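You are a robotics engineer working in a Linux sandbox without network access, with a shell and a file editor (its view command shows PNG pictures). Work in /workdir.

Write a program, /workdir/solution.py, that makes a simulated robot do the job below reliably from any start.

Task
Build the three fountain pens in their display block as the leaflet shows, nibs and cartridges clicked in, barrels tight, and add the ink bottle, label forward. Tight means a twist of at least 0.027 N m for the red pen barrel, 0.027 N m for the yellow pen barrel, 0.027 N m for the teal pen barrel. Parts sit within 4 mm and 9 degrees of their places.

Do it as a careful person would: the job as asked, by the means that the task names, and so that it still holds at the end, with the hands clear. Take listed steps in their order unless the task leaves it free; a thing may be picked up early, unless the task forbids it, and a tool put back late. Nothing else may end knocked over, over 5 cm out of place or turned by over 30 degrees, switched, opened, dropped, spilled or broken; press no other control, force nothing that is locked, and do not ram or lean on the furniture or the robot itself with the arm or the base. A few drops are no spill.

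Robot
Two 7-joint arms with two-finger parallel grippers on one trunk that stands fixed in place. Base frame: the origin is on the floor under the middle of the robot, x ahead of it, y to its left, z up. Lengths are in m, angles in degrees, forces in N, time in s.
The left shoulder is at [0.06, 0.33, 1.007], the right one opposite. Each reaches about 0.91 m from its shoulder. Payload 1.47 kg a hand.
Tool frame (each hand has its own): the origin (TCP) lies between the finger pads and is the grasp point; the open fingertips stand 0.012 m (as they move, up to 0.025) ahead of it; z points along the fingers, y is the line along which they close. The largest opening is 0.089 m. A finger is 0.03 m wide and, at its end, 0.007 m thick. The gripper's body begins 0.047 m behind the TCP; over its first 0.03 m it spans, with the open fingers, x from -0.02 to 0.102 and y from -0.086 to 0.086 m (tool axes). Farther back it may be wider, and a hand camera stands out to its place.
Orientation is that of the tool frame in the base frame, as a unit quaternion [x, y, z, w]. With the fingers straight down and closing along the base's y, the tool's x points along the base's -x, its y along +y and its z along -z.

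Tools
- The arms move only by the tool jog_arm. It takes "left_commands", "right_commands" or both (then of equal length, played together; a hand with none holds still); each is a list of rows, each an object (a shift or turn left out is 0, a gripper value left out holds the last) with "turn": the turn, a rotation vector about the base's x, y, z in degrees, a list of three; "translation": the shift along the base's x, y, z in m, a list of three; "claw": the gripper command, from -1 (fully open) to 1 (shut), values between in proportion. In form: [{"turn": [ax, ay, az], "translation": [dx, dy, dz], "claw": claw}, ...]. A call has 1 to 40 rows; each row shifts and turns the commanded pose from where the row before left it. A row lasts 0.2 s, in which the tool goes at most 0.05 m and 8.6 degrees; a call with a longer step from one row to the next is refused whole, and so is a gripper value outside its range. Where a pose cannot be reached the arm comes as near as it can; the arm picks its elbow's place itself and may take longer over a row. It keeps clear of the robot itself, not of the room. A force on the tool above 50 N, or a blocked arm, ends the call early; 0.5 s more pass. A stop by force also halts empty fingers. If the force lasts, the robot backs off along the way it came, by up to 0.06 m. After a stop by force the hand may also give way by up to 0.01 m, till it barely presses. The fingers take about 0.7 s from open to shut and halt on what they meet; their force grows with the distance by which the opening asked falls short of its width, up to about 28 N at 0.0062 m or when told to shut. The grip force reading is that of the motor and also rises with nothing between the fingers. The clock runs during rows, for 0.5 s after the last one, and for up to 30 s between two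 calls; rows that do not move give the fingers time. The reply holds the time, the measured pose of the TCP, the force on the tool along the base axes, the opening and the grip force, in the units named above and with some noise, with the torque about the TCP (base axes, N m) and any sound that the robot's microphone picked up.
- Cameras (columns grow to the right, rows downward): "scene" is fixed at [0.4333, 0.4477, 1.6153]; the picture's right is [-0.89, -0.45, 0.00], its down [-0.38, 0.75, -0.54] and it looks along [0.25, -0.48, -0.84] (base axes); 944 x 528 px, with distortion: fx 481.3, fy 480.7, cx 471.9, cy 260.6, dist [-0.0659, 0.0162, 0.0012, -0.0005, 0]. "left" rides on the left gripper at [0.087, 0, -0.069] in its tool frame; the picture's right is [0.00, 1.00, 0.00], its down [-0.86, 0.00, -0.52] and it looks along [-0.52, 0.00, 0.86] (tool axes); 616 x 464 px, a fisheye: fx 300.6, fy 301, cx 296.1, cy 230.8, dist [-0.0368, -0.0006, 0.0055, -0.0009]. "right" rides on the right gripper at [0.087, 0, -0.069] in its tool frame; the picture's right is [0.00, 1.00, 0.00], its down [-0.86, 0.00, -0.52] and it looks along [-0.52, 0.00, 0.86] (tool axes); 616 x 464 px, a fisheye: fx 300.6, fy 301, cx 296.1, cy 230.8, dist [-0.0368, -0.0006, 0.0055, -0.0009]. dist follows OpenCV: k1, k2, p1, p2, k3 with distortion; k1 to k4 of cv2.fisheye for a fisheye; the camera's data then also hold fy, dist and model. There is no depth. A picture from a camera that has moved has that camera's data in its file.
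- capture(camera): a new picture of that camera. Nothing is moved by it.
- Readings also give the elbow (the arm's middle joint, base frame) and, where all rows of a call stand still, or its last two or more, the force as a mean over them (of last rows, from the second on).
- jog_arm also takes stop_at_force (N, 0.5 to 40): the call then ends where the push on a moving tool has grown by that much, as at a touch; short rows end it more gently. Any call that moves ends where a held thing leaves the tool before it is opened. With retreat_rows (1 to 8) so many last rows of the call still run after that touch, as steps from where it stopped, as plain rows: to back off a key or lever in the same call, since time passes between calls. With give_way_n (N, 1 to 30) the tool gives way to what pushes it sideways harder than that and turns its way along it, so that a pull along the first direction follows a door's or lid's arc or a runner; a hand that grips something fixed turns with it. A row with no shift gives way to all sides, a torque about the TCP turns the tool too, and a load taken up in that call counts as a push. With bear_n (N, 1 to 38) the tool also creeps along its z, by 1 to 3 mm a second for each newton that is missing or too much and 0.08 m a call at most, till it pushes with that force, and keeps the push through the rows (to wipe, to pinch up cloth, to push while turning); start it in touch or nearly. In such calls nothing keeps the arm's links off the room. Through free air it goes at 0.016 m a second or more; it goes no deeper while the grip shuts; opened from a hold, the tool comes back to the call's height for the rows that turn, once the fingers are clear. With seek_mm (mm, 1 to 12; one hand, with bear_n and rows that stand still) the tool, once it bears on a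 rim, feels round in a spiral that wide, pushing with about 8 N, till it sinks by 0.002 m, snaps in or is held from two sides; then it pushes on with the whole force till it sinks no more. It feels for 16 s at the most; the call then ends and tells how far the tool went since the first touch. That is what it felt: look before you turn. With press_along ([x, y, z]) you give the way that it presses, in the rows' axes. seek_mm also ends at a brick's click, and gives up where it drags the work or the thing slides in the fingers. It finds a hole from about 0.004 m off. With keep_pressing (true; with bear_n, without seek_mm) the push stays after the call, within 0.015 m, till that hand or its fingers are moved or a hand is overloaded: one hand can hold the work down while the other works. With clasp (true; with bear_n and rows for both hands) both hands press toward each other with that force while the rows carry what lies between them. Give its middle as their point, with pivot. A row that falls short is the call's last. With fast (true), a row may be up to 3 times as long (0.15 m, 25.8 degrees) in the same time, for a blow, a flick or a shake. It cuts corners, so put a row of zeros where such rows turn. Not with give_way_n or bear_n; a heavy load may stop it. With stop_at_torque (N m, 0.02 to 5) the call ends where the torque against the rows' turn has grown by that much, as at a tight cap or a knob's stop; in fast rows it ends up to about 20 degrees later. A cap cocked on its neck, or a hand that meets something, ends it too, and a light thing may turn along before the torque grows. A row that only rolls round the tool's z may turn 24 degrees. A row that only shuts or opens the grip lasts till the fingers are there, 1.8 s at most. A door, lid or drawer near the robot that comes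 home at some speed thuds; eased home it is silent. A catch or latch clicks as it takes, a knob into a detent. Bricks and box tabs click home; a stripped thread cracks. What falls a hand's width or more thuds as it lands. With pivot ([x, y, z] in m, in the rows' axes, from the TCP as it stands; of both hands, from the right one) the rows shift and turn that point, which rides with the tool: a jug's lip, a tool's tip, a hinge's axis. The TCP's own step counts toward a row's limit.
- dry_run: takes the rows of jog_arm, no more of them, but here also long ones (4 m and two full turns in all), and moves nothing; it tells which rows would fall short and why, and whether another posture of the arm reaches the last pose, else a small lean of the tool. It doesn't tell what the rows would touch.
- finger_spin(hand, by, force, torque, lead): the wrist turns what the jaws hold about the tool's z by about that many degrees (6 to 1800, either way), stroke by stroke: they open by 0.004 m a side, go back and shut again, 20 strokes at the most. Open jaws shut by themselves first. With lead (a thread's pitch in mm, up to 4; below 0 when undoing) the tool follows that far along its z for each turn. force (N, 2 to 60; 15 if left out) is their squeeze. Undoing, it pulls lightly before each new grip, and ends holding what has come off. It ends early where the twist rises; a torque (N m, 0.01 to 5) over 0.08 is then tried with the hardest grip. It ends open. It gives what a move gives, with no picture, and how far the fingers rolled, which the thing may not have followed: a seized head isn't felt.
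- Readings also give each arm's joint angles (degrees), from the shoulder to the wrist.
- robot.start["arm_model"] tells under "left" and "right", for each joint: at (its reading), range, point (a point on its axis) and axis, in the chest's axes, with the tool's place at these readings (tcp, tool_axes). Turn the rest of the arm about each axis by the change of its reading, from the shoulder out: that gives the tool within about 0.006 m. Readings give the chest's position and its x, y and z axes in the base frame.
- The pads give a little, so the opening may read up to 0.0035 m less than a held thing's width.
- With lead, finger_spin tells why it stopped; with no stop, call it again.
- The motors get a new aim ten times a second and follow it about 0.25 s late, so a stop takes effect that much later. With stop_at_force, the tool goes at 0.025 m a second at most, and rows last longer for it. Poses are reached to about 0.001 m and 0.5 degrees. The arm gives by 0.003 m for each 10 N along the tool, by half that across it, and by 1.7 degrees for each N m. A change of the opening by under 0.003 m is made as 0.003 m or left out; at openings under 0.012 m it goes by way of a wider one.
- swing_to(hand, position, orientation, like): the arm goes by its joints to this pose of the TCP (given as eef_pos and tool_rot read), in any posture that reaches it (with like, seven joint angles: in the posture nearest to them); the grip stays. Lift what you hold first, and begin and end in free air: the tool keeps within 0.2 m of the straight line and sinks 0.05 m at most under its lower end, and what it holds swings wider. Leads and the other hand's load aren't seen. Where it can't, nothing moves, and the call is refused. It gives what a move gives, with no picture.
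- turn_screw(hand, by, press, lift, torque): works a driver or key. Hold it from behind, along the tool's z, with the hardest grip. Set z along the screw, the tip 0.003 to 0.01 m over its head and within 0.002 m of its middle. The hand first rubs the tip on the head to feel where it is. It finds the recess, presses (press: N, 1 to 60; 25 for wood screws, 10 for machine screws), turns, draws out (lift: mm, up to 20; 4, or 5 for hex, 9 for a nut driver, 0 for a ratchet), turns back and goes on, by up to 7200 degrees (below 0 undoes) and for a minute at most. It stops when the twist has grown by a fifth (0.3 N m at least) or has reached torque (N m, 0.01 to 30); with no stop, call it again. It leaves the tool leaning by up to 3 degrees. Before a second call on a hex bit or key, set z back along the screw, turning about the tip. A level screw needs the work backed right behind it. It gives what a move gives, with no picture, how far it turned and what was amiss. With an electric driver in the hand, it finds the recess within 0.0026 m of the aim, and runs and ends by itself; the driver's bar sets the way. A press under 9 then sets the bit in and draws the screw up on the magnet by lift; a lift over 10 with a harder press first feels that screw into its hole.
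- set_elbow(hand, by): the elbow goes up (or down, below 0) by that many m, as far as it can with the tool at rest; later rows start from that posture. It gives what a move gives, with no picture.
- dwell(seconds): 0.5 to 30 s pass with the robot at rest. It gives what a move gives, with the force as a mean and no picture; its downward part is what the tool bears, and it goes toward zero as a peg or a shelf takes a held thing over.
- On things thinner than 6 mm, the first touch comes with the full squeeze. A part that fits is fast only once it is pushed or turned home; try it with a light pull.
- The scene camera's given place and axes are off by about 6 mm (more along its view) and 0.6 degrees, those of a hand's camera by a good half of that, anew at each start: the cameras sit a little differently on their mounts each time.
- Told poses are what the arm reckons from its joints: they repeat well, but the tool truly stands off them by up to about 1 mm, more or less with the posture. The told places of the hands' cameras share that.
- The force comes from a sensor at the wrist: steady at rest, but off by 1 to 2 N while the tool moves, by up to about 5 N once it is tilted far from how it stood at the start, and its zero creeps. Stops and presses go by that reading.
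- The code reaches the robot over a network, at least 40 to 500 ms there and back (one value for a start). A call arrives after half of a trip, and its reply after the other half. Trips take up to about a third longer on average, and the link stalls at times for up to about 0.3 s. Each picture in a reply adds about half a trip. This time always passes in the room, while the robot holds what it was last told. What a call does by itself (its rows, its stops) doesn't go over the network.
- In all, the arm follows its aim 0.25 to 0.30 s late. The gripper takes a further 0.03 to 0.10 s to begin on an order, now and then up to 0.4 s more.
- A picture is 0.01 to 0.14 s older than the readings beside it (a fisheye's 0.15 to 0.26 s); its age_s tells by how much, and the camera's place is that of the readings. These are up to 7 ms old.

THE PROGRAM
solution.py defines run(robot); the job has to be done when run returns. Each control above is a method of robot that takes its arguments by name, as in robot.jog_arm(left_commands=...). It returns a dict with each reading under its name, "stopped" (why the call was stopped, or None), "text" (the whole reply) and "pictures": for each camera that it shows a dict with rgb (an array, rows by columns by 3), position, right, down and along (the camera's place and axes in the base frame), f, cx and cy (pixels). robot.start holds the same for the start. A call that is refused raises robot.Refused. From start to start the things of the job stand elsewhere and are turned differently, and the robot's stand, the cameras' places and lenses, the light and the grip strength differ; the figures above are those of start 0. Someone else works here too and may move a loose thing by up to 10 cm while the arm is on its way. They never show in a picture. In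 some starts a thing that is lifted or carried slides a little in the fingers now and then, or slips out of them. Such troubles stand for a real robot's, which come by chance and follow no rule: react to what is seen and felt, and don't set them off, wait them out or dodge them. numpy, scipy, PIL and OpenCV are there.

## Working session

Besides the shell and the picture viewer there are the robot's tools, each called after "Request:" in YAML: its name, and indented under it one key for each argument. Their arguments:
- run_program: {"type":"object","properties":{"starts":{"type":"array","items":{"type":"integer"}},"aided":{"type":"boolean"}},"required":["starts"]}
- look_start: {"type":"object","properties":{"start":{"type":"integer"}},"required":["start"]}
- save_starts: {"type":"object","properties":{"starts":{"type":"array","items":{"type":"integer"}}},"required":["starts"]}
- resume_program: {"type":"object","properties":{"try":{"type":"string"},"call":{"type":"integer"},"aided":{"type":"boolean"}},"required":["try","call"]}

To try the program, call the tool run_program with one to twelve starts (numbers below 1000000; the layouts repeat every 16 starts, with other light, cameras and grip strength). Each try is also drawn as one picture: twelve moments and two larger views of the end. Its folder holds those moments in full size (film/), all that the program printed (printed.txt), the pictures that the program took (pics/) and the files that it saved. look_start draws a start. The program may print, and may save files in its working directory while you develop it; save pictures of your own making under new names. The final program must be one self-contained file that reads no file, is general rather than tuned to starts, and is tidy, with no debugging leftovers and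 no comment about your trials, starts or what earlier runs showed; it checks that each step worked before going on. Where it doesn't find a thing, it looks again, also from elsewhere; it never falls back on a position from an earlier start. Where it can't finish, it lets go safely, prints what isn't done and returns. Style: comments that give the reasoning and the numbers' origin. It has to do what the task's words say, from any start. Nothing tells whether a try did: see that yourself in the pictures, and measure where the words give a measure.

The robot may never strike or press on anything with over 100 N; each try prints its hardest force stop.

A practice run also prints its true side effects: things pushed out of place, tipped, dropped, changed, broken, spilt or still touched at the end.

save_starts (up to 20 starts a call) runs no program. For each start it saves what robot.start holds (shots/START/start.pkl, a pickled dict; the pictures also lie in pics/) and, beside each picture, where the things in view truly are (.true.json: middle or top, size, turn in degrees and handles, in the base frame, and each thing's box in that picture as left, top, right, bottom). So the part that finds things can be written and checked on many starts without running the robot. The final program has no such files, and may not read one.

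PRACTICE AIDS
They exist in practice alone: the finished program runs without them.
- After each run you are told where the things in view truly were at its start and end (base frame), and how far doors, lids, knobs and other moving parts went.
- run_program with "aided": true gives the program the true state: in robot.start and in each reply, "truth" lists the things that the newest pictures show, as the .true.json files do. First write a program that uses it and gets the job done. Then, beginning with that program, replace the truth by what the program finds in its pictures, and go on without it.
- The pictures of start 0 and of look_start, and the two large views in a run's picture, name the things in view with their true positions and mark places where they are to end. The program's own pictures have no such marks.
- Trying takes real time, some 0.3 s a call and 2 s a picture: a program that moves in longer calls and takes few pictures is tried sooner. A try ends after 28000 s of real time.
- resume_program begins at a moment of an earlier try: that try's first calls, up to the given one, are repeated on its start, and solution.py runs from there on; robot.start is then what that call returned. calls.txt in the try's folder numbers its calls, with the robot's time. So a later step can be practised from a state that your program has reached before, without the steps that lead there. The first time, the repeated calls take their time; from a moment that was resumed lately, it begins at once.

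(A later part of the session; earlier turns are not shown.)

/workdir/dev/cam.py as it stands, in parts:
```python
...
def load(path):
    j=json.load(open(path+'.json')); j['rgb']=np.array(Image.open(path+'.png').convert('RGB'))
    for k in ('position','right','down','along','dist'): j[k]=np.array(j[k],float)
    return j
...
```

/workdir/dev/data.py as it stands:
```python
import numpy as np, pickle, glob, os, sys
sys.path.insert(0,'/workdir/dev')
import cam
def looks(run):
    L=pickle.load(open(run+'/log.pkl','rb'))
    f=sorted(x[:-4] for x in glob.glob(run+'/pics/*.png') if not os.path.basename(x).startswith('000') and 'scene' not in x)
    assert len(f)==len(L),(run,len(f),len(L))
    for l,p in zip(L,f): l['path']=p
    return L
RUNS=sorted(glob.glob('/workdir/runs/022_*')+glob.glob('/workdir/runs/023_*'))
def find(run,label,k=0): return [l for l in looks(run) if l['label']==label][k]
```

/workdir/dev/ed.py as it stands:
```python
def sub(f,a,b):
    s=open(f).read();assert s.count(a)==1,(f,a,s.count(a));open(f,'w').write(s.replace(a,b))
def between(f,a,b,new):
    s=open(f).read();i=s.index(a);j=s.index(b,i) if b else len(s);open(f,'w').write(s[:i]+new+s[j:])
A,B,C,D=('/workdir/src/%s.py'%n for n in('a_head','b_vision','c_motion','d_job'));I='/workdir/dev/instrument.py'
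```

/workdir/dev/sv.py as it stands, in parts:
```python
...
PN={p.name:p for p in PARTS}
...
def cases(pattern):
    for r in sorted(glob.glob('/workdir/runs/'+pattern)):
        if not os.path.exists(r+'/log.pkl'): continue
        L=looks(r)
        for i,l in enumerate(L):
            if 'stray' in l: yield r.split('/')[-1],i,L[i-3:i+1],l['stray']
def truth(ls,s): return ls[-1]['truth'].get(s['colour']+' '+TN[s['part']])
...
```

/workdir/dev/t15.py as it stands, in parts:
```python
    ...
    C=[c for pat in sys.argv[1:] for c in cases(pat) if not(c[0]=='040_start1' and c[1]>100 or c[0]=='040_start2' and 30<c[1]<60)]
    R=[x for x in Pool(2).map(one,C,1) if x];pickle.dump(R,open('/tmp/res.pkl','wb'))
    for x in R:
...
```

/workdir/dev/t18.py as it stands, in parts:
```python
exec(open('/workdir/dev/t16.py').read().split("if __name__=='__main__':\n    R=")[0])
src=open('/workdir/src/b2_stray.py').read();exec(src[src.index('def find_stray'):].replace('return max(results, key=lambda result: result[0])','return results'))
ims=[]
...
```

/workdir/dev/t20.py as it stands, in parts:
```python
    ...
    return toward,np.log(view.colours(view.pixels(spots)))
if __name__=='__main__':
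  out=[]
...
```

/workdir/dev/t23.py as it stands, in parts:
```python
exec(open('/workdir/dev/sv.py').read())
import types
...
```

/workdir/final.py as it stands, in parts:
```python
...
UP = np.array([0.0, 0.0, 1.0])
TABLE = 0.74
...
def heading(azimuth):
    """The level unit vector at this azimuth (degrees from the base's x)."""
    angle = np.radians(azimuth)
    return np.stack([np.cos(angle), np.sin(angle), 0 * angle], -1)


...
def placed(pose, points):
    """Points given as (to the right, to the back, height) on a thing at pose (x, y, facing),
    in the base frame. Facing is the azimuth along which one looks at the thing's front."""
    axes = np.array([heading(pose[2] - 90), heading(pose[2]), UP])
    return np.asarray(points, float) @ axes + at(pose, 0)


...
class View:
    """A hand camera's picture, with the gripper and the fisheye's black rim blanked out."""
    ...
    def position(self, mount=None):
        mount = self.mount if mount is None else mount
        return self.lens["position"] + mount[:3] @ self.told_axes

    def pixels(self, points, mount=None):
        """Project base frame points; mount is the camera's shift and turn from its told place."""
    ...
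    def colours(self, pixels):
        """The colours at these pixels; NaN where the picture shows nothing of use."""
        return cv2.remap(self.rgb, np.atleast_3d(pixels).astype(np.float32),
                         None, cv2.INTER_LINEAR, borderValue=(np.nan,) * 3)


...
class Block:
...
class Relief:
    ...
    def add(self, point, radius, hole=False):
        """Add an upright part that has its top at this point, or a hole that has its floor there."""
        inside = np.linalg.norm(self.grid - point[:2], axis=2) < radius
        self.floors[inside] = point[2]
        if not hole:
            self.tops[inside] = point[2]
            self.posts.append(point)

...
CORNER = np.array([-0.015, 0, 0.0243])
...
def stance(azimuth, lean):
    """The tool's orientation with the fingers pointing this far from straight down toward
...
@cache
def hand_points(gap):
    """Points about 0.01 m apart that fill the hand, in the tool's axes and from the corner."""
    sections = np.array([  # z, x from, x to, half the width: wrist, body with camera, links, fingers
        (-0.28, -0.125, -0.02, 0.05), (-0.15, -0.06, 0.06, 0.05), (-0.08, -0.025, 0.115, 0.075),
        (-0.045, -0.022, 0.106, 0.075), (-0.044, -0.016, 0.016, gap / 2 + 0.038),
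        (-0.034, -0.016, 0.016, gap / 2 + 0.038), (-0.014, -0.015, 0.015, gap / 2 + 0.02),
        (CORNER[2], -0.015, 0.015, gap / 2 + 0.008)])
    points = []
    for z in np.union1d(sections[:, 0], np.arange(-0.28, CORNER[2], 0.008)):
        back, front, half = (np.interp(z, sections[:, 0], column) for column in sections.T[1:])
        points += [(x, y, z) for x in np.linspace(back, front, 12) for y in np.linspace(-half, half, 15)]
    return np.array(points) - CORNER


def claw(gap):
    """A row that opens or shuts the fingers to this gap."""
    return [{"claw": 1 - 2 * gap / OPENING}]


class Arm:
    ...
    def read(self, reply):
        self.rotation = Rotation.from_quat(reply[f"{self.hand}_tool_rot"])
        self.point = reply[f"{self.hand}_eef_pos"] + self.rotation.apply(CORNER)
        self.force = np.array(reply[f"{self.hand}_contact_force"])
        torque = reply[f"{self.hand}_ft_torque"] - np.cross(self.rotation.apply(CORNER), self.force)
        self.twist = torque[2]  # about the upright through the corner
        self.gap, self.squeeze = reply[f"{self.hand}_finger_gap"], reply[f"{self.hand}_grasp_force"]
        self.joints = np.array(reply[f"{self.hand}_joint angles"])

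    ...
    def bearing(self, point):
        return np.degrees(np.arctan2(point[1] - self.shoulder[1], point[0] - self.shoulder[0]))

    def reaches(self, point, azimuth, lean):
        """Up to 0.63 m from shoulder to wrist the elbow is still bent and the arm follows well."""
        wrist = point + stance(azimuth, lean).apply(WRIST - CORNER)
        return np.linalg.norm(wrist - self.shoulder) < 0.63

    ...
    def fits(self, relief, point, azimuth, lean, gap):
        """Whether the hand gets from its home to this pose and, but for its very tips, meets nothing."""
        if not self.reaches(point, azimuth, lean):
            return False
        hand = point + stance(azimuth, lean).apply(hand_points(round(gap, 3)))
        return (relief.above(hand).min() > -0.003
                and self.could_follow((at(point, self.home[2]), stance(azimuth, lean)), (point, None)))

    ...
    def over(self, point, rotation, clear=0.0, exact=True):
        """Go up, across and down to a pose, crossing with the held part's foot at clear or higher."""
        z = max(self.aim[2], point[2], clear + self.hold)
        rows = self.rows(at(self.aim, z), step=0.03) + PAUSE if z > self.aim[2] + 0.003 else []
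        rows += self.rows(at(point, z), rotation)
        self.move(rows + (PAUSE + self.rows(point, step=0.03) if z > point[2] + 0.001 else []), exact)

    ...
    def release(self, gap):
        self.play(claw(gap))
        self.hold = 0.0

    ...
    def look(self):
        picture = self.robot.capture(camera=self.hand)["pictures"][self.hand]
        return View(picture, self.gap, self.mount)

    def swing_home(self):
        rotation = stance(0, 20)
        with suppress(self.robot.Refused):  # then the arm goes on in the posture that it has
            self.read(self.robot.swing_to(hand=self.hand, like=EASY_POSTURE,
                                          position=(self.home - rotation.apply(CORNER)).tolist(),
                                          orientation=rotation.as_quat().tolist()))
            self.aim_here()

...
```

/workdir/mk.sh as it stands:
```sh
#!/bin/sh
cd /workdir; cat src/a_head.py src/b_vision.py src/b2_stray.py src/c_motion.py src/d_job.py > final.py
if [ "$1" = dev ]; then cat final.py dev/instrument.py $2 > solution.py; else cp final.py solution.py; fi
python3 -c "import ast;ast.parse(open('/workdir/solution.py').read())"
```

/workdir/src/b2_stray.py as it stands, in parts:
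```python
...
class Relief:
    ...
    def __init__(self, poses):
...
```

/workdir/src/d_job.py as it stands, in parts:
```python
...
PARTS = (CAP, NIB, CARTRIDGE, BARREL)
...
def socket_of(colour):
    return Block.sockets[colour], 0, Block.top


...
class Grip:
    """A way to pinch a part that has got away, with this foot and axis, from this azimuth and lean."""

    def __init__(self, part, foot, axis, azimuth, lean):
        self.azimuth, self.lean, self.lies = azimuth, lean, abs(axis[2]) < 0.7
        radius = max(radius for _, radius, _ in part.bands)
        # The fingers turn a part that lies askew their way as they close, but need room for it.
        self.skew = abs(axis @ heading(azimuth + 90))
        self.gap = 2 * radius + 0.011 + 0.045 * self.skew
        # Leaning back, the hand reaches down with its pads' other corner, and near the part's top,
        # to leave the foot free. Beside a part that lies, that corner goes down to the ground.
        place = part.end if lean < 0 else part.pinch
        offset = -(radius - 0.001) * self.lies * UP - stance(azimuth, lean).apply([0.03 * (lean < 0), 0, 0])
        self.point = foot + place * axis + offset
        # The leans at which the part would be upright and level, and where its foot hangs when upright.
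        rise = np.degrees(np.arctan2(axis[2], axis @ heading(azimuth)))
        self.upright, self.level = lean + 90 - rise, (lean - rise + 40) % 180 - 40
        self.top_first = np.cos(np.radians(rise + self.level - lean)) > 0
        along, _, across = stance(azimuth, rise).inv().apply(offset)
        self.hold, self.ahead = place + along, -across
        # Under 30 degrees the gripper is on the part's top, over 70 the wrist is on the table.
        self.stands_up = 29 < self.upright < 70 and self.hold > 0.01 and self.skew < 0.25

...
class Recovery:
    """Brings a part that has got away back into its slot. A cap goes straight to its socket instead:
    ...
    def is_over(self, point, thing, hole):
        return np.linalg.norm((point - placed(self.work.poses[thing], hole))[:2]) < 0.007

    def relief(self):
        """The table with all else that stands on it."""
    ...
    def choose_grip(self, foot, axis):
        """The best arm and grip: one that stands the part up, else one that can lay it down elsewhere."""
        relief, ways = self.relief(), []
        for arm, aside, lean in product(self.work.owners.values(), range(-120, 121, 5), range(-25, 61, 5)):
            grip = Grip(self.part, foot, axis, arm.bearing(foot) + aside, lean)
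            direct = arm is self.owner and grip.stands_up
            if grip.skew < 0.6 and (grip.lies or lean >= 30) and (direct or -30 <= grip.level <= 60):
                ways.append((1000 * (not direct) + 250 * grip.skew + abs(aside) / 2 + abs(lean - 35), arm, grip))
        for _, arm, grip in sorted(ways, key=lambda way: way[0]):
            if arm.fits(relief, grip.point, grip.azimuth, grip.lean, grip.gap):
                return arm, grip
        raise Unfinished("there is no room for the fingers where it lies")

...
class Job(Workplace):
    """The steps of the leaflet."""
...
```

```bash
cd /workdir; ls -la /tmp/res.pkl; cat > dev/t24.py <<'EOF'
exec(open('/workdir/dev/sv.py').read())
import types,collections
R={(x['r'],x['i']):x for x in pickle.load(open('/tmp/res.pkl','rb'))}
class RB:
    start={f'{h}_{k}':v for h in('left','right') for k,v in dict(tool_rot=[0,1,0,0],eef_pos=np.zeros(3),contact_force=np.zeros(3),ft_torque=np.zeros(3),finger_gap=0.03,grasp_force=0,**{'joint angles':[0]*7}).items()}
    def dry_run(s,**k): return {'text':'ok'}
def world(s):
    w=Job(RB());w.poses={globals()[k]:v for k,v in s['poses'].items()};part=PN[s['part']]
    w.slots=dict(sorted({(PN[p],c):v for (p,c),v in s['slots'].items()}.items(),key=lambda kv:PARTS.index(kv[0][0])))
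    order=list(Block.sockets)[::-1 if part.rack is SteppedRack else 1]
    w.added={(p,c) for p in PARTS[:PARTS.index(part)] for c in order}|{(part,c) for c in order[:order.index(s['colour'])]}
    w.lost={(part,s['colour']):0};return w,part
def local(pose,p): d=np.array(p[:2])-pose[:2];return d@heading(pose[2]-90)[:2],d@heading(pose[2])[:2]
def one(c):
    r,i,ls,s=c;t=truth(ls,s);w,part=world(s);m=np.array(t['centre'])
    if m[2]<0.7: return r,i,s,'floor',None,m,None
    x=R[r,i];a=x['a'];rec=Recovery(w,part,s['colour'])
    u,v=local(w.poses[Block],m);where='open'
    for thing in (SteppedRack,FlatRack,Block):
        u,v=local(w.poses[thing],m);d=max(abs(u)-thing.size[0]/2,abs(v)-thing.size[1]/2)
        if d<0: where='on '+thing.__name__
        elif d<0.035 and where=='open': where='near '+thing.__name__+' %d'%(d*1000)
    if a[2]>0.95 and (rec.is_over(m,Block,socket_of(s['colour'])) or rec.is_over(m,part.rack,rec.slot)): return r,i,s,'home',True,m,a
    try: arm,g=rec.choose_grip(m-a*part.length/2,a);ok=True
    except Unfinished: ok=False
    return r,i,s,where,ok,m,a
if __name__=='__main__':
    from multiprocessing import Pool
    out=Pool(2).map(one,list(cases('041*')),1);pickle.dump(out,open('/tmp/land.pkl','wb'))
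    for p in PN: print(p,dict(collections.Counter((' '.join(o[3].split()[:2]),o[4]) for o in out if o[2]['part']==p)))
    for r,i,s,where,ok,m,a in out:
        if not ok:
            th=where.split()[1] if ' ' in where else 'Block';P=s['poses'][th]
            print(r[4:],i,s['colour'],s['part'],where,m,'uv',np.round(local(P,m),3),'rel az %d tilt %d'%((np.degrees(np.arctan2(a[1],a[0]))-P[2]+180)%360-180,np.degrees(np.arccos(a[2]))) if a is not None else '','from',np.round(local(s['poses']['Block'],s['lost']),2))
EOF
time OMP_NUM_THREADS=1 python3 dev/t24.py
```

```text
-rw-r--r-- 1 agent agent 47646 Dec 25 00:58 /tmp/res.pkl
cap {('on Block', True): 4, ('home', True): 2, ('on SteppedRack', True): 3, ('near SteppedRack', False): 2, ('near Block', False): 1, ('open', True): 8, ('near Block', True): 4}
nib {('open', True): 9, ('home', True): 6, ('near Block', False): 2, ('near SteppedRack', False): 1, ('on SteppedRack', False): 1, ('near SteppedRack', True): 2, ('near Block', True): 2, ('on SteppedRack', True): 1}
cartridge {('on Block', False): 3, ('near Block', True): 7, ('open', True): 6, ('near Block', False): 4, ('on FlatRack', True): 3, ('home', True): 1}
barrel {('open', True): 5, ('on FlatRack', True): 3, ('home', True): 4, ('near Block', True): 5, ('on Block', False): 1, ('floor', None): 2, ('on FlatRack', False): 1, ('near SteppedRack', False): 1, ('near Block', False): 1}
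start10 58 red cartridge on Block [0.705 0.082 0.772] uv [-0.094 -0.003] rel az 56 tilt 119 from [-0.09  0.  ]
start11 27 yellow cap near SteppedRack 23 [0.694 0.113 0.748] uv [ 0.114 -0.054] rel az 0 tilt 94 from [-0.09 -0.06]
start11 52 teal nib near Block 31 [0.679 0.021 0.747] uv [-0.035 -0.072] rel az -89 tilt 87 from [-0.01 -0.07]
start11 58 red cartridge near Block 23 [0.689 0.061 0.744] uv [-0.075 -0.064] rel az 77 tilt 93 from [-0.07 -0.02]
start11 88 teal barrel on Block [ 0.76  -0.033  0.787] uv [0.015 0.01 ] rel az 25 tilt 107 from [ 0.03 -0.  ]
start4 21 red cap near Block 15 [0.646 0.058 0.749] uv [-0.027 -0.055] rel az -96 tilt 93 from [-0.11 -0.08]
start4 39 red nib near SteppedRack 28 [0.655 0.145 0.747] uv [ 0.119 -0.016] rel az 62 tilt 93 from [-0.1  -0.04]
start4 57 red cartridge on Block [ 0.688 -0.059  0.765] uv [0.083 0.002] rel az 107 tilt 64 from [ 0.03 -0.03]
start4 63 yellow cartridge near Block 12 [ 0.639 -0.003  0.744] uv [ 0.033 -0.053] rel az 111 tilt 89 from [ 0.02 -0.06]
start4 87 teal barrel floor [ 0.435 -0.13   0.008] uv [ 0.183 -0.241]  from [ 0.06 -0.05]
start5 53 teal nib on SteppedRack [0.635 0.161 0.769] uv [0.046 0.016] rel az -92 tilt 74 from [-0.08 -0.2 ]
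start5 65 yellow cartridge near Block 17 [ 0.73  -0.008  0.744] uv [ 0.027 -0.058] rel az 88 tilt 95 from [ 0.03 -0.07]
start5 77 red barrel on FlatRack [ 0.749 -0.335  0.783] uv [0.025 0.03 ] rel az -93 tilt 44 from [0.32 0.03]
start6 56 red cartridge on Block [ 0.734 -0.1    0.758] uv [ 0.083 -0.001] rel az 24 tilt 156 from [0.11 0.  ]
start6 74 red barrel near SteppedRack 18 [0.68  0.137 0.748] uv [0.108 0.027] rel az 21 tilt 89 from [-0.   -0.07]
start6 80 yellow barrel near Block 12 [ 0.679 -0.096  0.748] uv [ 0.103 -0.052] rel az -89 tilt 92 from [-0.01 -0.02]
start7 45 yellow nib near Block 7 [0.748 0.075 0.747] uv [-0.08  -0.048] rel az 93 tilt 80 from [-0.04 -0.03]
start7 63 yellow cartridge near Block 11 [ 0.718 -0.043  0.744] uv [ 0.041 -0.051] rel az 92 tilt 97 from [ 0.02 -0.06]
start8 27 yellow cap near SteppedRack 18 [0.647 0.127 0.748] uv [ 0.106 -0.073] rel az -18 tilt 94 from [-0.13  0.01]
start9 86 teal barrel floor [1.287 0.557 0.008] uv [-0.426  0.67 ]  from [ 0.05 -0.08]
real	0m16.178s
user	0m28.059s
sys	0m3.132s
```

```bash
cd /workdir; python3 -c "
import cv2,glob
im=cv2.imread('runs/042_start74/film.png');print(im.shape)
for f in sorted(glob.glob('runs/042_start74/film/*'))[:3]: print(f,cv2.imread(f).shape)
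a=cv2.imread('start0/pics/000_scene.png');print(a.shape)
"; cat dev/exp6.py | head -40; ls runs | head -30 | tr '\n' ' '
```

```text
(1000, 1280, 3)
runs/042_start74/film/00_0s.png (400, 640, 3)
runs/042_start74/film/01_48s.png (400, 640, 3)
runs/042_start74/film/02_126s.png (400, 640, 3)
(528, 944, 3)
def run(robot):
    L,Rt=Arm(robot,'left'),Arm(robot,'right');L.look()
    a=L
    for d in (0.00004,0.00006,0.000004,0.00014):
        p=a.p;a.run([{'translation':[0,0,d]}]*40,'tiny');print(d*40*1000,((a.p-p)*1000).round(1))
    for d in (0.04,0.06,0.14):
        R=a.R;a.run([{'turn':[0,0,d]}]*40,'tiny');print(d*40,(a.R*R.inv()).as_rotvec(degrees=True).round(2))
    a.sync()
    n='red pen barrel';H=np.array([*xy(n),0.873]);az=a.az(H)
    a.over(H+0.045*UP,ori(az,45),0.028);a.look(n)
    for z in (0.892,0.887,0.882,0.877,0.872,0.867,0.862,0.857):
        a.go([*H[:2],z],step=0.01);a.grip(0.010);a.grip(0.028)
    a.go([*H[:2],0.865]);a.grip(0.010)
    Rt.over(np.array([0.70,-0.12,0.90]),ori(60,60),0.08);Rt.look()
    Rt.over(np.array([0.70,-0.12,0.86]),ori(70,75),0.08);Rt.look()
002_start0 003_start12 004_start12 005_start12 006_start12 007_start12 008_start12 009_start12 010_start12 011_start12 012_start12 013_start1 014_start1 015_start1 015_start5 016_start1 017_start1 018_start1 019_start1 020_start1 021_start1 022_start14 022_start2 022_start3 022_start6 023_start10 023_start11 023_start13 023_start15 023_start16 
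```

View /workdir/runs/042_start74/film.png

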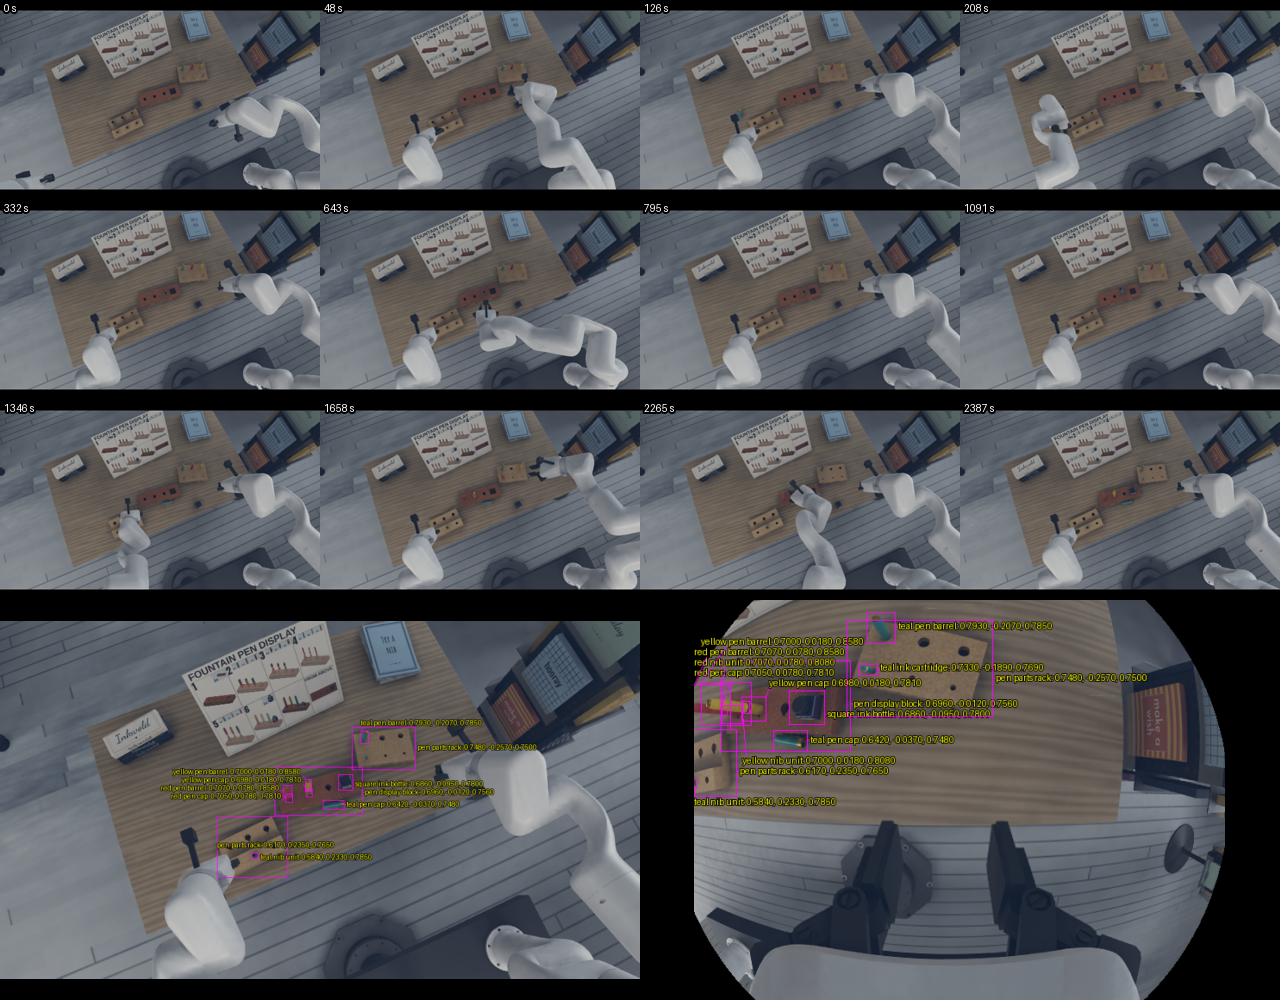

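```bash
cd /workdir; cat > dev/x4.py <<'EOF'


def _run(robot):
    job=Job(robot);L,R=job.left,job.right
    for a in (L,R): a.swing_home()
    out=[]
    R.over(np.array([0.52,-0.17,0.94]),stance(75,85),exact=False);R.release(0.08)
    for az,gap in ((0,0.0),(-90,0.0),(-90,0.03),(-90,0.06)):
        L.over(np.array([0.58,0.1,0.92]),stance(az,0),exact=False);L.release(gap)
        v=R.look();out.append((L.point,L.rotation.as_quat(),L.gap,R.gap))
    pickle.dump(out,open('poses.pkl','wb'));print('end')
EOF
./mk.sh dev dev/x4.py
```

```text
(no output)
```

Request:
run_program:
  starts: [0]
  aided: true

```text
start 0: the program ran to its end; ended at 26 s after 16 calls; force stops 0; side effects: none; picture: runs/043_start0/film.png
truly, at the start (base frame, m): pen display block middle [0.775, 0.008, 0.756], turned -94.0 degrees; red pen cap middle [0.712, 0.273, 0.775], turned -105.0 degrees; yellow pen cap middle [0.697, 0.215, 0.775], turned -105.0 degrees; teal pen cap middle [0.727, 0.331, 0.775], turned -105.0 degrees; square ink bottle middle [0.578, -0.17, 0.77], turned -58.0 degrees; red nib unit middle [0.637, 0.231, 0.785], turned -105.0 degrees; red ink cartridge middle [0.705, -0.338, 0.769], turned -84.0 degrees; red pen barrel middle [0.758, -0.272, 0.785], turned -84.0 degrees; yellow nib unit middle [0.668, 0.347, 0.785], turned -105.0 degrees; yellow ink cartridge middle [0.699, -0.278, 0.769], turned -84.0 degrees; yellow pen barrel middle [0.765, -0.331, 0.785], turned -84.0 degrees; teal nib unit middle [0.652, 0.289, 0.785], turned -105.0 degrees; teal ink cartridge middle [0.692, -0.219, 0.769], turned -84.0 degrees; teal pen barrel middle [0.752, -0.212, 0.785], turned -84.0 degrees; pen parts rack middle [0.684, 0.281, 0.765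], turned -105.0 degrees; pen parts rack middle [0.729, -0.275, 0.75], turned -84.0 degrees
truly, at the end (base frame, m): pen display block middle [0.775, 0.008, 0.756], turned -94.0 degrees; red pen cap middle [0.712, 0.273, 0.775], turned -105.0 degrees; yellow pen cap middle [0.697, 0.215, 0.775], turned -105.0 degrees; teal pen cap middle [0.727, 0.331, 0.775], turned -105.0 degrees; square ink bottle middle [0.578, -0.17, 0.77], turned -58.0 degrees; red nib unit middle [0.637, 0.231, 0.785], turned -105.0 degrees; red ink cartridge middle [0.705, -0.338, 0.769], turned -84.0 degrees; red pen barrel middle [0.758, -0.272, 0.785], turned -84.0 degrees; yellow nib unit middle [0.668, 0.347, 0.785], turned -105.0 degrees; yellow ink cartridge middle [0.699, -0.278, 0.769], turned -84.0 degrees; yellow pen barrel middle [0.765, -0.331, 0.785], turned -84.0 degrees; teal nib unit middle [0.652, 0.289, 0.785], turned -105.0 degrees; teal ink cartridge middle [0.692, -0.219, 0.769], turned -84.0 degrees; teal pen barrel middle [0.752, -0.212, 0.785], turned -84.0 degrees; pen parts rack middle [0.684, 0.281, 0.765], turned -105.0 degrees; pen parts rack middle [0.729, -0.275, 0.75], turned -84.0 degrees
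 end
```

```bash
cd /workdir; cat > dev/t25.py <<'EOF'
exec(open('/workdir/dev/sv.py').read())
r='/workdir/runs/043_start0';L=looks(r);P=pickle.load(open(r+'/poses.pkl','rb'));T=[]
for k,(l,(p,q,gap,_)) in enumerate(zip(L,P)):
    v=View(cam.load(l['path']),0.08,np.zeros(6),masked=False);R=Rotation.from_quat(q)
    a,z=np.meshgrid(np.arange(-0.13,0.13,0.0008),np.arange(-0.25,0.04,0.0005))
    pts=np.stack([a,0*a,z] if k==0 else [0*a,a,z],-1)
    im=np.nan_to_num(v.colours(v.pixels(p+R.apply(pts.reshape(-1,3)-CORNER).reshape(pts.shape))));im=np.clip(255*(im/im.max())**0.6,0,255).astype(np.uint8)
    for x in np.arange(-0.12,0.121,0.02): c=int((x+0.13)/0.0008);im[::4,c]=(255,255,0);cv2.putText(im,'%d'%round(x*100),(c-6,575),0,0.35,(255,0,0),1)
    for y in np.arange(-0.24,0.04,0.02): c=int((y+0.25)/0.0005);im[c,::4]=(255,255,0);cv2.putText(im,'%d'%round(y*100),(0,c),0,0.35,(255,0,0),1)
    T.append(im)
cv2.imwrite('/tmp/hand.png',np.hstack(T)[...,::-1]);print([round(p[2],3) for p in P],v.position())
EOF
python3 dev/t25.py
```

```text
[0.0, 0.0, 0.03, 0.06] [ 0.498 -0.251  1.048]
```

View /tmp/hand.png

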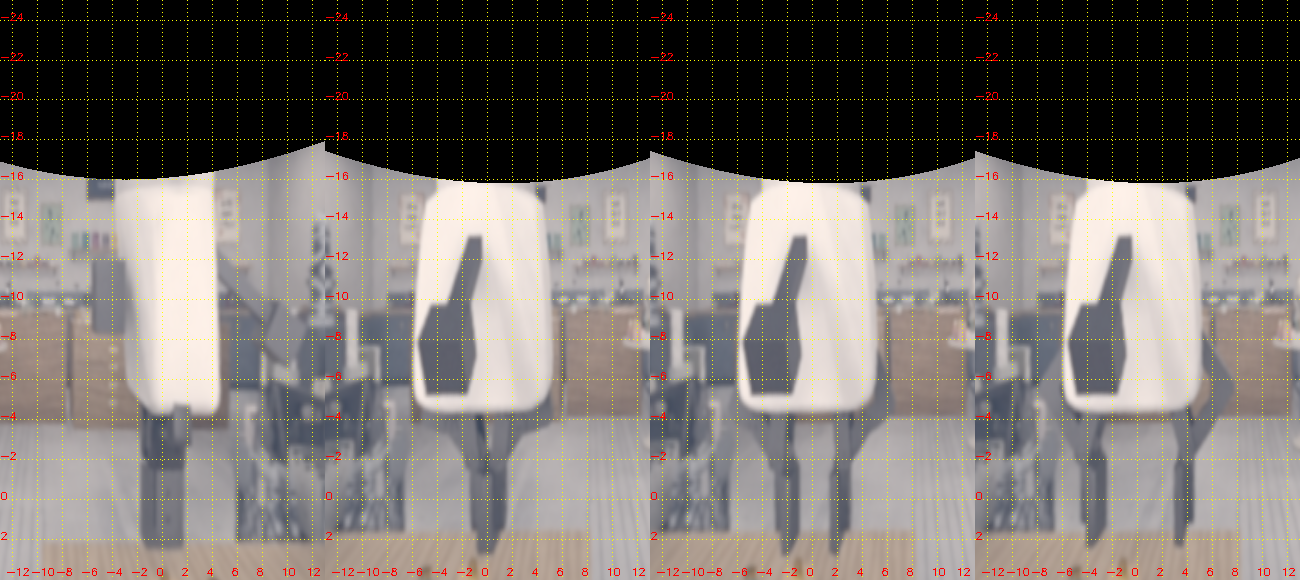

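```bash
cd /workdir; cat > /tmp/e2.py <<'EOF'
exec(open('/workdir/dev/ed.py').read());S='/workdir/src/b2_stray.py'
between(C,'@cache\ndef hand_points','def claw(','''@cache
def hand_points(gap):
    """Points about 0.008 m apart that fill the hand, in the tool's axes and from the corner."""
    # Cross sections as (z, x from, x to, half the width), taken from one hand's pictures of the other.
    body = [(-0.28, -0.125, -0.02, 0.05), (-0.16, -0.055, 0.045, 0.05), (-0.08, -0.05, 0.035, 0.053),
            (-0.075, -0.025, 0.035, 0.053), (-0.046, -0.022, 0.03, 0.053)]
    camera = [(-0.13, 0.03, 0.06, 0.01), (-0.09, 0.05, 0.112, 0.02), (-0.05, 0.068, 0.102, 0.02)]
    fingers = [(z, -0.015, 0.015, gap / 2 + thick) for z, thick in (
        (-0.07, 0.042), (-0.034, 0.038), (-0.014, 0.018), (0.012, 0.013), (CORNER[2], 0.007))]
    points = []
    for sections in map(np.array, (body, camera, fingers)):
        for z in np.union1d(sections[:, 0], np.arange(*sections[[0, -1], 0], 0.008)):
            back, front, half = (np.interp(z, sections[:, 0], column) for column in sections.T[1:])
            points += product(np.linspace(back, front, 2 + int((front - back) / 0.008)),
                              np.linspace(-half, half, 2 + int(half / 0.004)), [z])
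    return np.array(points) - CORNER


''')
sub(D,'''    def __init__(self, part, foot, axis, azimuth, lean):''','''    def __init__(self, part, foot, axis, azimuth, lean, place=None):''')
sub(D,'''        place = part.end if lean < 0 else part.pinch
''','''        usual = place is None
        place = place or (part.end if lean < 0 else part.pinch)
''')
sub(D,"self.stands_up = 29 <","self.stands_up = usual and 29 <")
sub(D,'''        for arm, aside, lean in product(self.work.owners.values(), range(-120, 121, 5), range(-25, 61, 5)):
            grip = Grip(self.part, foot, axis, arm.bearing(foot) + aside, lean)
''','''        for arm, aside, lean, place in product(self.work.owners.values(), range(-120, 121, 5), range(-25, 61, 5), (None,0.008,self.part.length-0.008)):
            grip = Grip(self.part, foot, axis, arm.bearing(foot) + aside, lean, place)
''')
sub(D,"250 * grip.skew + abs(aside)","100 * bool(place) + 250 * grip.skew + abs(aside)")
EOF
python3 /tmp/e2.py; time OMP_NUM_THREADS=1 python3 dev/t24.py
```

```text
cap {('on Block', True): 4, ('home', True): 2, ('on SteppedRack', True): 3, ('near SteppedRack', True): 2, ('near Block', False): 1, ('open', True): 8, ('near Block', True): 4}
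nib {('open', True): 9, ('home', True): 6, ('near Block', True): 3, ('near SteppedRack', False): 1, ('on SteppedRack', True): 2, ('near SteppedRack', True): 2, ('near Block', False): 1}
cartridge {('on Block', False): 2, ('near Block', True): 8, ('open', True): 6, ('on FlatRack', True): 3, ('on Block', True): 1, ('near Block', False): 3, ('home', True): 1}
barrel {('open', True): 5, ('on FlatRack', True): 3, ('home', True): 4, ('near Block', True): 6, ('on Block', False): 1, ('floor', None): 2, ('on FlatRack', False): 1, ('near SteppedRack', True): 1}
start10 58 red cartridge on Block [0.705 0.082 0.772] uv [-0.094 -0.003] rel az 56 tilt 119 from [-0.09  0.  ]
start11 88 teal barrel on Block [ 0.76  -0.033  0.787] uv [0.015 0.01 ] rel az 25 tilt 107 from [ 0.03 -0.  ]
start4 21 red cap near Block 15 [0.646 0.058 0.749] uv [-0.027 -0.055] rel az -96 tilt 93 from [-0.11 -0.08]
start4 39 red nib near SteppedRack 28 [0.655 0.145 0.747] uv [ 0.119 -0.016] rel az 62 tilt 93 from [-0.1  -0.04]
start4 63 yellow cartridge near Block 12 [ 0.639 -0.003  0.744] uv [ 0.033 -0.053] rel az 111 tilt 89 from [ 0.02 -0.06]
start4 87 teal barrel floor [ 0.435 -0.13   0.008] uv [ 0.183 -0.241]  from [ 0.06 -0.05]
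start5 65 yellow cartridge near Block 17 [ 0.73  -0.008  0.744] uv [ 0.027 -0.058] rel az 88 tilt 95 from [ 0.03 -0.07]
start5 77 red barrel on FlatRack [ 0.749 -0.335  0.783] uv [0.025 0.03 ] rel az -93 tilt 44 from [0.32 0.03]
start6 56 red cartridge on Block [ 0.734 -0.1    0.758] uv [ 0.083 -0.001] rel az 24 tilt 156 from [0.11 0.  ]
start7 45 yellow nib near Block 7 [0.748 0.075 0.747] uv [-0.08  -0.048] rel az 93 tilt 80 from [-0.04 -0.03]
start7 63 yellow cartridge near Block 11 [ 0.718 -0.043  0.744] uv [ 0.041 -0.051] rel az 92 tilt 97 from [ 0.02 -0.06]
start9 86 teal barrel floor [1.287 0.557 0.008] uv [-0.426  0.67 ]  from [ 0.05 -0.08]
real	0m38.661s
user	1m12.603s
sys	0m2.909s
```

```bash
cd /workdir; cat > dev/t26.py <<'EOF'
exec(open('/workdir/dev/t24.py').read().split("if __name__")[0])
out=pickle.load(open('/tmp/land.pkl','rb'))
def rake(w,rec,part,m,a):
    rel=rec.relief();r=part.width/2;res=[]
    for arm,aside,lean,way in product((w.left,w.right),range(-120,121,5),range(-25,61,5),(1,-1)):
        az=arm.bearing(m)+aside;E=m+way*a*(part.length/2-0.002);side=heading(az+90);side=side*np.sign(-way*a@side)
        s=min(0.025,r/np.tan(np.radians(abs(lean))+1e-3))*(1 if lean>=0 else -1)
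        p=E-s*heading(az)+(0.03-r-0.004)*side-(r-0.001)*UP-stance(az,lean).apply([0.03*(lean<0),0,0])
        if arm.reaches(p,az,lean) and arm.fits(rel,p,az,lean,0.06): res.append((round(abs(a@side),2),arm.hand[0],aside,lean,way))
    return len(res),sorted(res)[:2]
for r,i,s,where,ok,m,a in out:
    if ok is False:
        w,part=world(s);rec=Recovery(w,part,s['colour']);print(r[4:],i,s['colour'],s['part'],where,m,rake(w,rec,part,m,a))
# parts touching the front wall, all layouts at hand
seen=set()
for r,i,s,where,ok,m,a in out:
    if (r,s['part']) in seen or s['colour']!='yellow': continue
    seen.add((r,s['part']));w,part=world(s);rec=Recovery(w,part,s['colour']);B=w.poses[Block];row=[]
    for u in (-0.09,-0.03,0.03):
        for d in (0.001,0.007):
            m=placed(B,(u,-0.04-part.width/2-d,TABLE+part.width/2));n,b=rake(w,rec,part,m,heading(B[2]+90));row.append(b[0][0] if n else '-')
    print(r[4:],s['part'],B.round(2),*row)
EOF
time OMP_NUM_THREADS=1 python3 dev/t26.py
```

```text
start10 58 red cartridge on Block [0.705 0.082 0.772] (15, [(np.float64(0.09), 'l', 65, 5, -1), (np.float64(0.17), 'l', 60, 0, -1)])
start11 88 teal barrel on Block [ 0.76  -0.033  0.787] (76, [(np.float64(0.0), 'r', 0, 5, -1), (np.float64(0.0), 'r', 0, 10, -1)])
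start4 21 red cap near Block 15 [0.646 0.058 0.749] (258, [(np.float64(0.66), 'l', 60, 15, 1), (np.float64(0.68), 'r', 0, 15, 1)])
start4 39 red nib near SteppedRack 28 [0.655 0.145 0.747] (70, [(np.float64(0.03), 'r', 20, 10, -1), (np.float64(0.03), 'r', 20, 30, -1)])
start4 63 yellow cartridge near Block 12 [ 0.639 -0.003  0.744] (131, [(np.float64(0.08), 'l', -40, 55, 1), (np.float64(0.08), 'l', -40, 60, 1)])
start5 65 yellow cartridge near Block 17 [ 0.73  -0.008  0.744] (79, [(np.float64(0.34), 'r', 30, 60, -1), (np.float64(0.42), 'r', 25, 60, -1)])
start5 77 red barrel on FlatRack [ 0.749 -0.335  0.783] (0, [])
start6 56 red cartridge on Block [ 0.734 -0.1    0.758] (173, [(np.float64(0.0), 'l', 35, 55, -1), (np.float64(0.0), 'l', 35, 60, -1)])
start7 45 yellow nib near Block 7 [0.748 0.075 0.747] (10, [(np.float64(0.95), 'l', -5, 10, 1), (np.float64(0.97), 'l', 0, 5, 1)])
start7 63 yellow cartridge near Block 11 [ 0.718 -0.043  0.744] (7, [(np.float64(0.96), 'l', 5, 10, 1), (np.float64(0.98), 'l', 10, 10, 1)])
start10 cap [ 0.7  -0.01 -6.47] 0.86 0.63 0.95 0.83 0.97 0.83
start10 nib [ 0.7  -0.01 -6.8 ] 0.99 0.86 1.0 0.9 0.99 0.9
start10 cartridge [ 0.7  -0.01 -6.73] - - - 1.0 - 1.0
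start10 barrel [ 0.7  -0.01 -6.6 ] - 0.98 - 0.95 - 0.97
start11 cap [ 0.75 -0.02 -3.14] 0.96 0.66 0.97 0.84 0.96 0.84
start11 nib [ 0.75 -0.02 -2.75] 0.99 0.9 1.0 0.92 0.99 0.88
start11 cartridge [ 0.75 -0.02 -2.83] - - - 0.99 - 1.0
start11 barrel [ 0.75 -0.02 -2.62] - 0.98 - 0.95 - 0.96
start4 cap [ 0.7   0.02 -6.45] 0.96 0.8 0.95 0.84 0.96 0.85
start4 nib [ 0.7   0.02 -6.53] 1.0 0.92 1.0 0.89 0.99 0.9
start4 cartridge [ 0.7   0.02 -6.58] - - - 1.0 - 1.0
start4 barrel [ 0.7   0.02 -6.52] - 0.98 - 0.96 - 0.95
start5 cap [  0.79   0.   -12.59] 0.76 0.57 0.97 0.86 0.97 0.87
start5 nib [  0.79   0.   -12.97] 1.0 0.91 1.0 0.91 - 0.91
start5 cartridge [  0.79   0.01 -12.73] - - - 1.0 - -
start6 cap [  0.77  -0.02 -22.82] 0.8 0.68 0.97 0.84 0.96 0.81
start6 nib [  0.77  -0.02 -22.75] 0.98 0.92 1.0 0.89 0.99 0.92
start6 cartridge [  0.77  -0.02 -22.74] - - - 1.0 - 1.0
start6 barrel [  0.77  -0.02 -22.66] - 0.68 - 0.96 - 0.95
start7 cap [  0.78  -0.01 -12.66] 0.8 0.54 0.96 0.81 0.97 0.85
start7 nib [  0.78  -0.01 -12.5 ] 0.99 0.89 0.99 0.89 0.99 0.9
start7 cartridge [  0.78  -0.01 -12.28] - - - 1.0 - 1.0
start7 barrel [  0.77  -0.01 -12.14] 0.54 0.46 - 0.95 - 0.96
start8 cap [ 0.7  -0.02 24.47] 0.8 0.49 0.96 0.82 0.95 0.81
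start8 nib [ 0.7  -0.02 24.41] 1.0 0.89 1.0 0.9 0.99 0.91
start8 cartridge [ 0.7  -0.01 24.11] - - - 1.0 - 1.0
start8 barrel [ 0.7  -0.01 24.23] 0.07 0.14 - 0.97 - 0.97
start9 cap [ 0.72  0.01 11.74] 0.72 0.58 0.97 0.83 0.96 0.81
start9 nib [ 0.72  0.   12.32] 0.98 0.86 1.0 0.9 1.0 0.92
start9 cartridge [ 0.72  0.   11.84] - - - 0.99 - 1.0
start9 barrel [ 0.73  0.   11.91] 0.18 0.09 - 0.96 - 0.97
real	2m56.981s
user	2m47.401s
sys	0m9.239s
```

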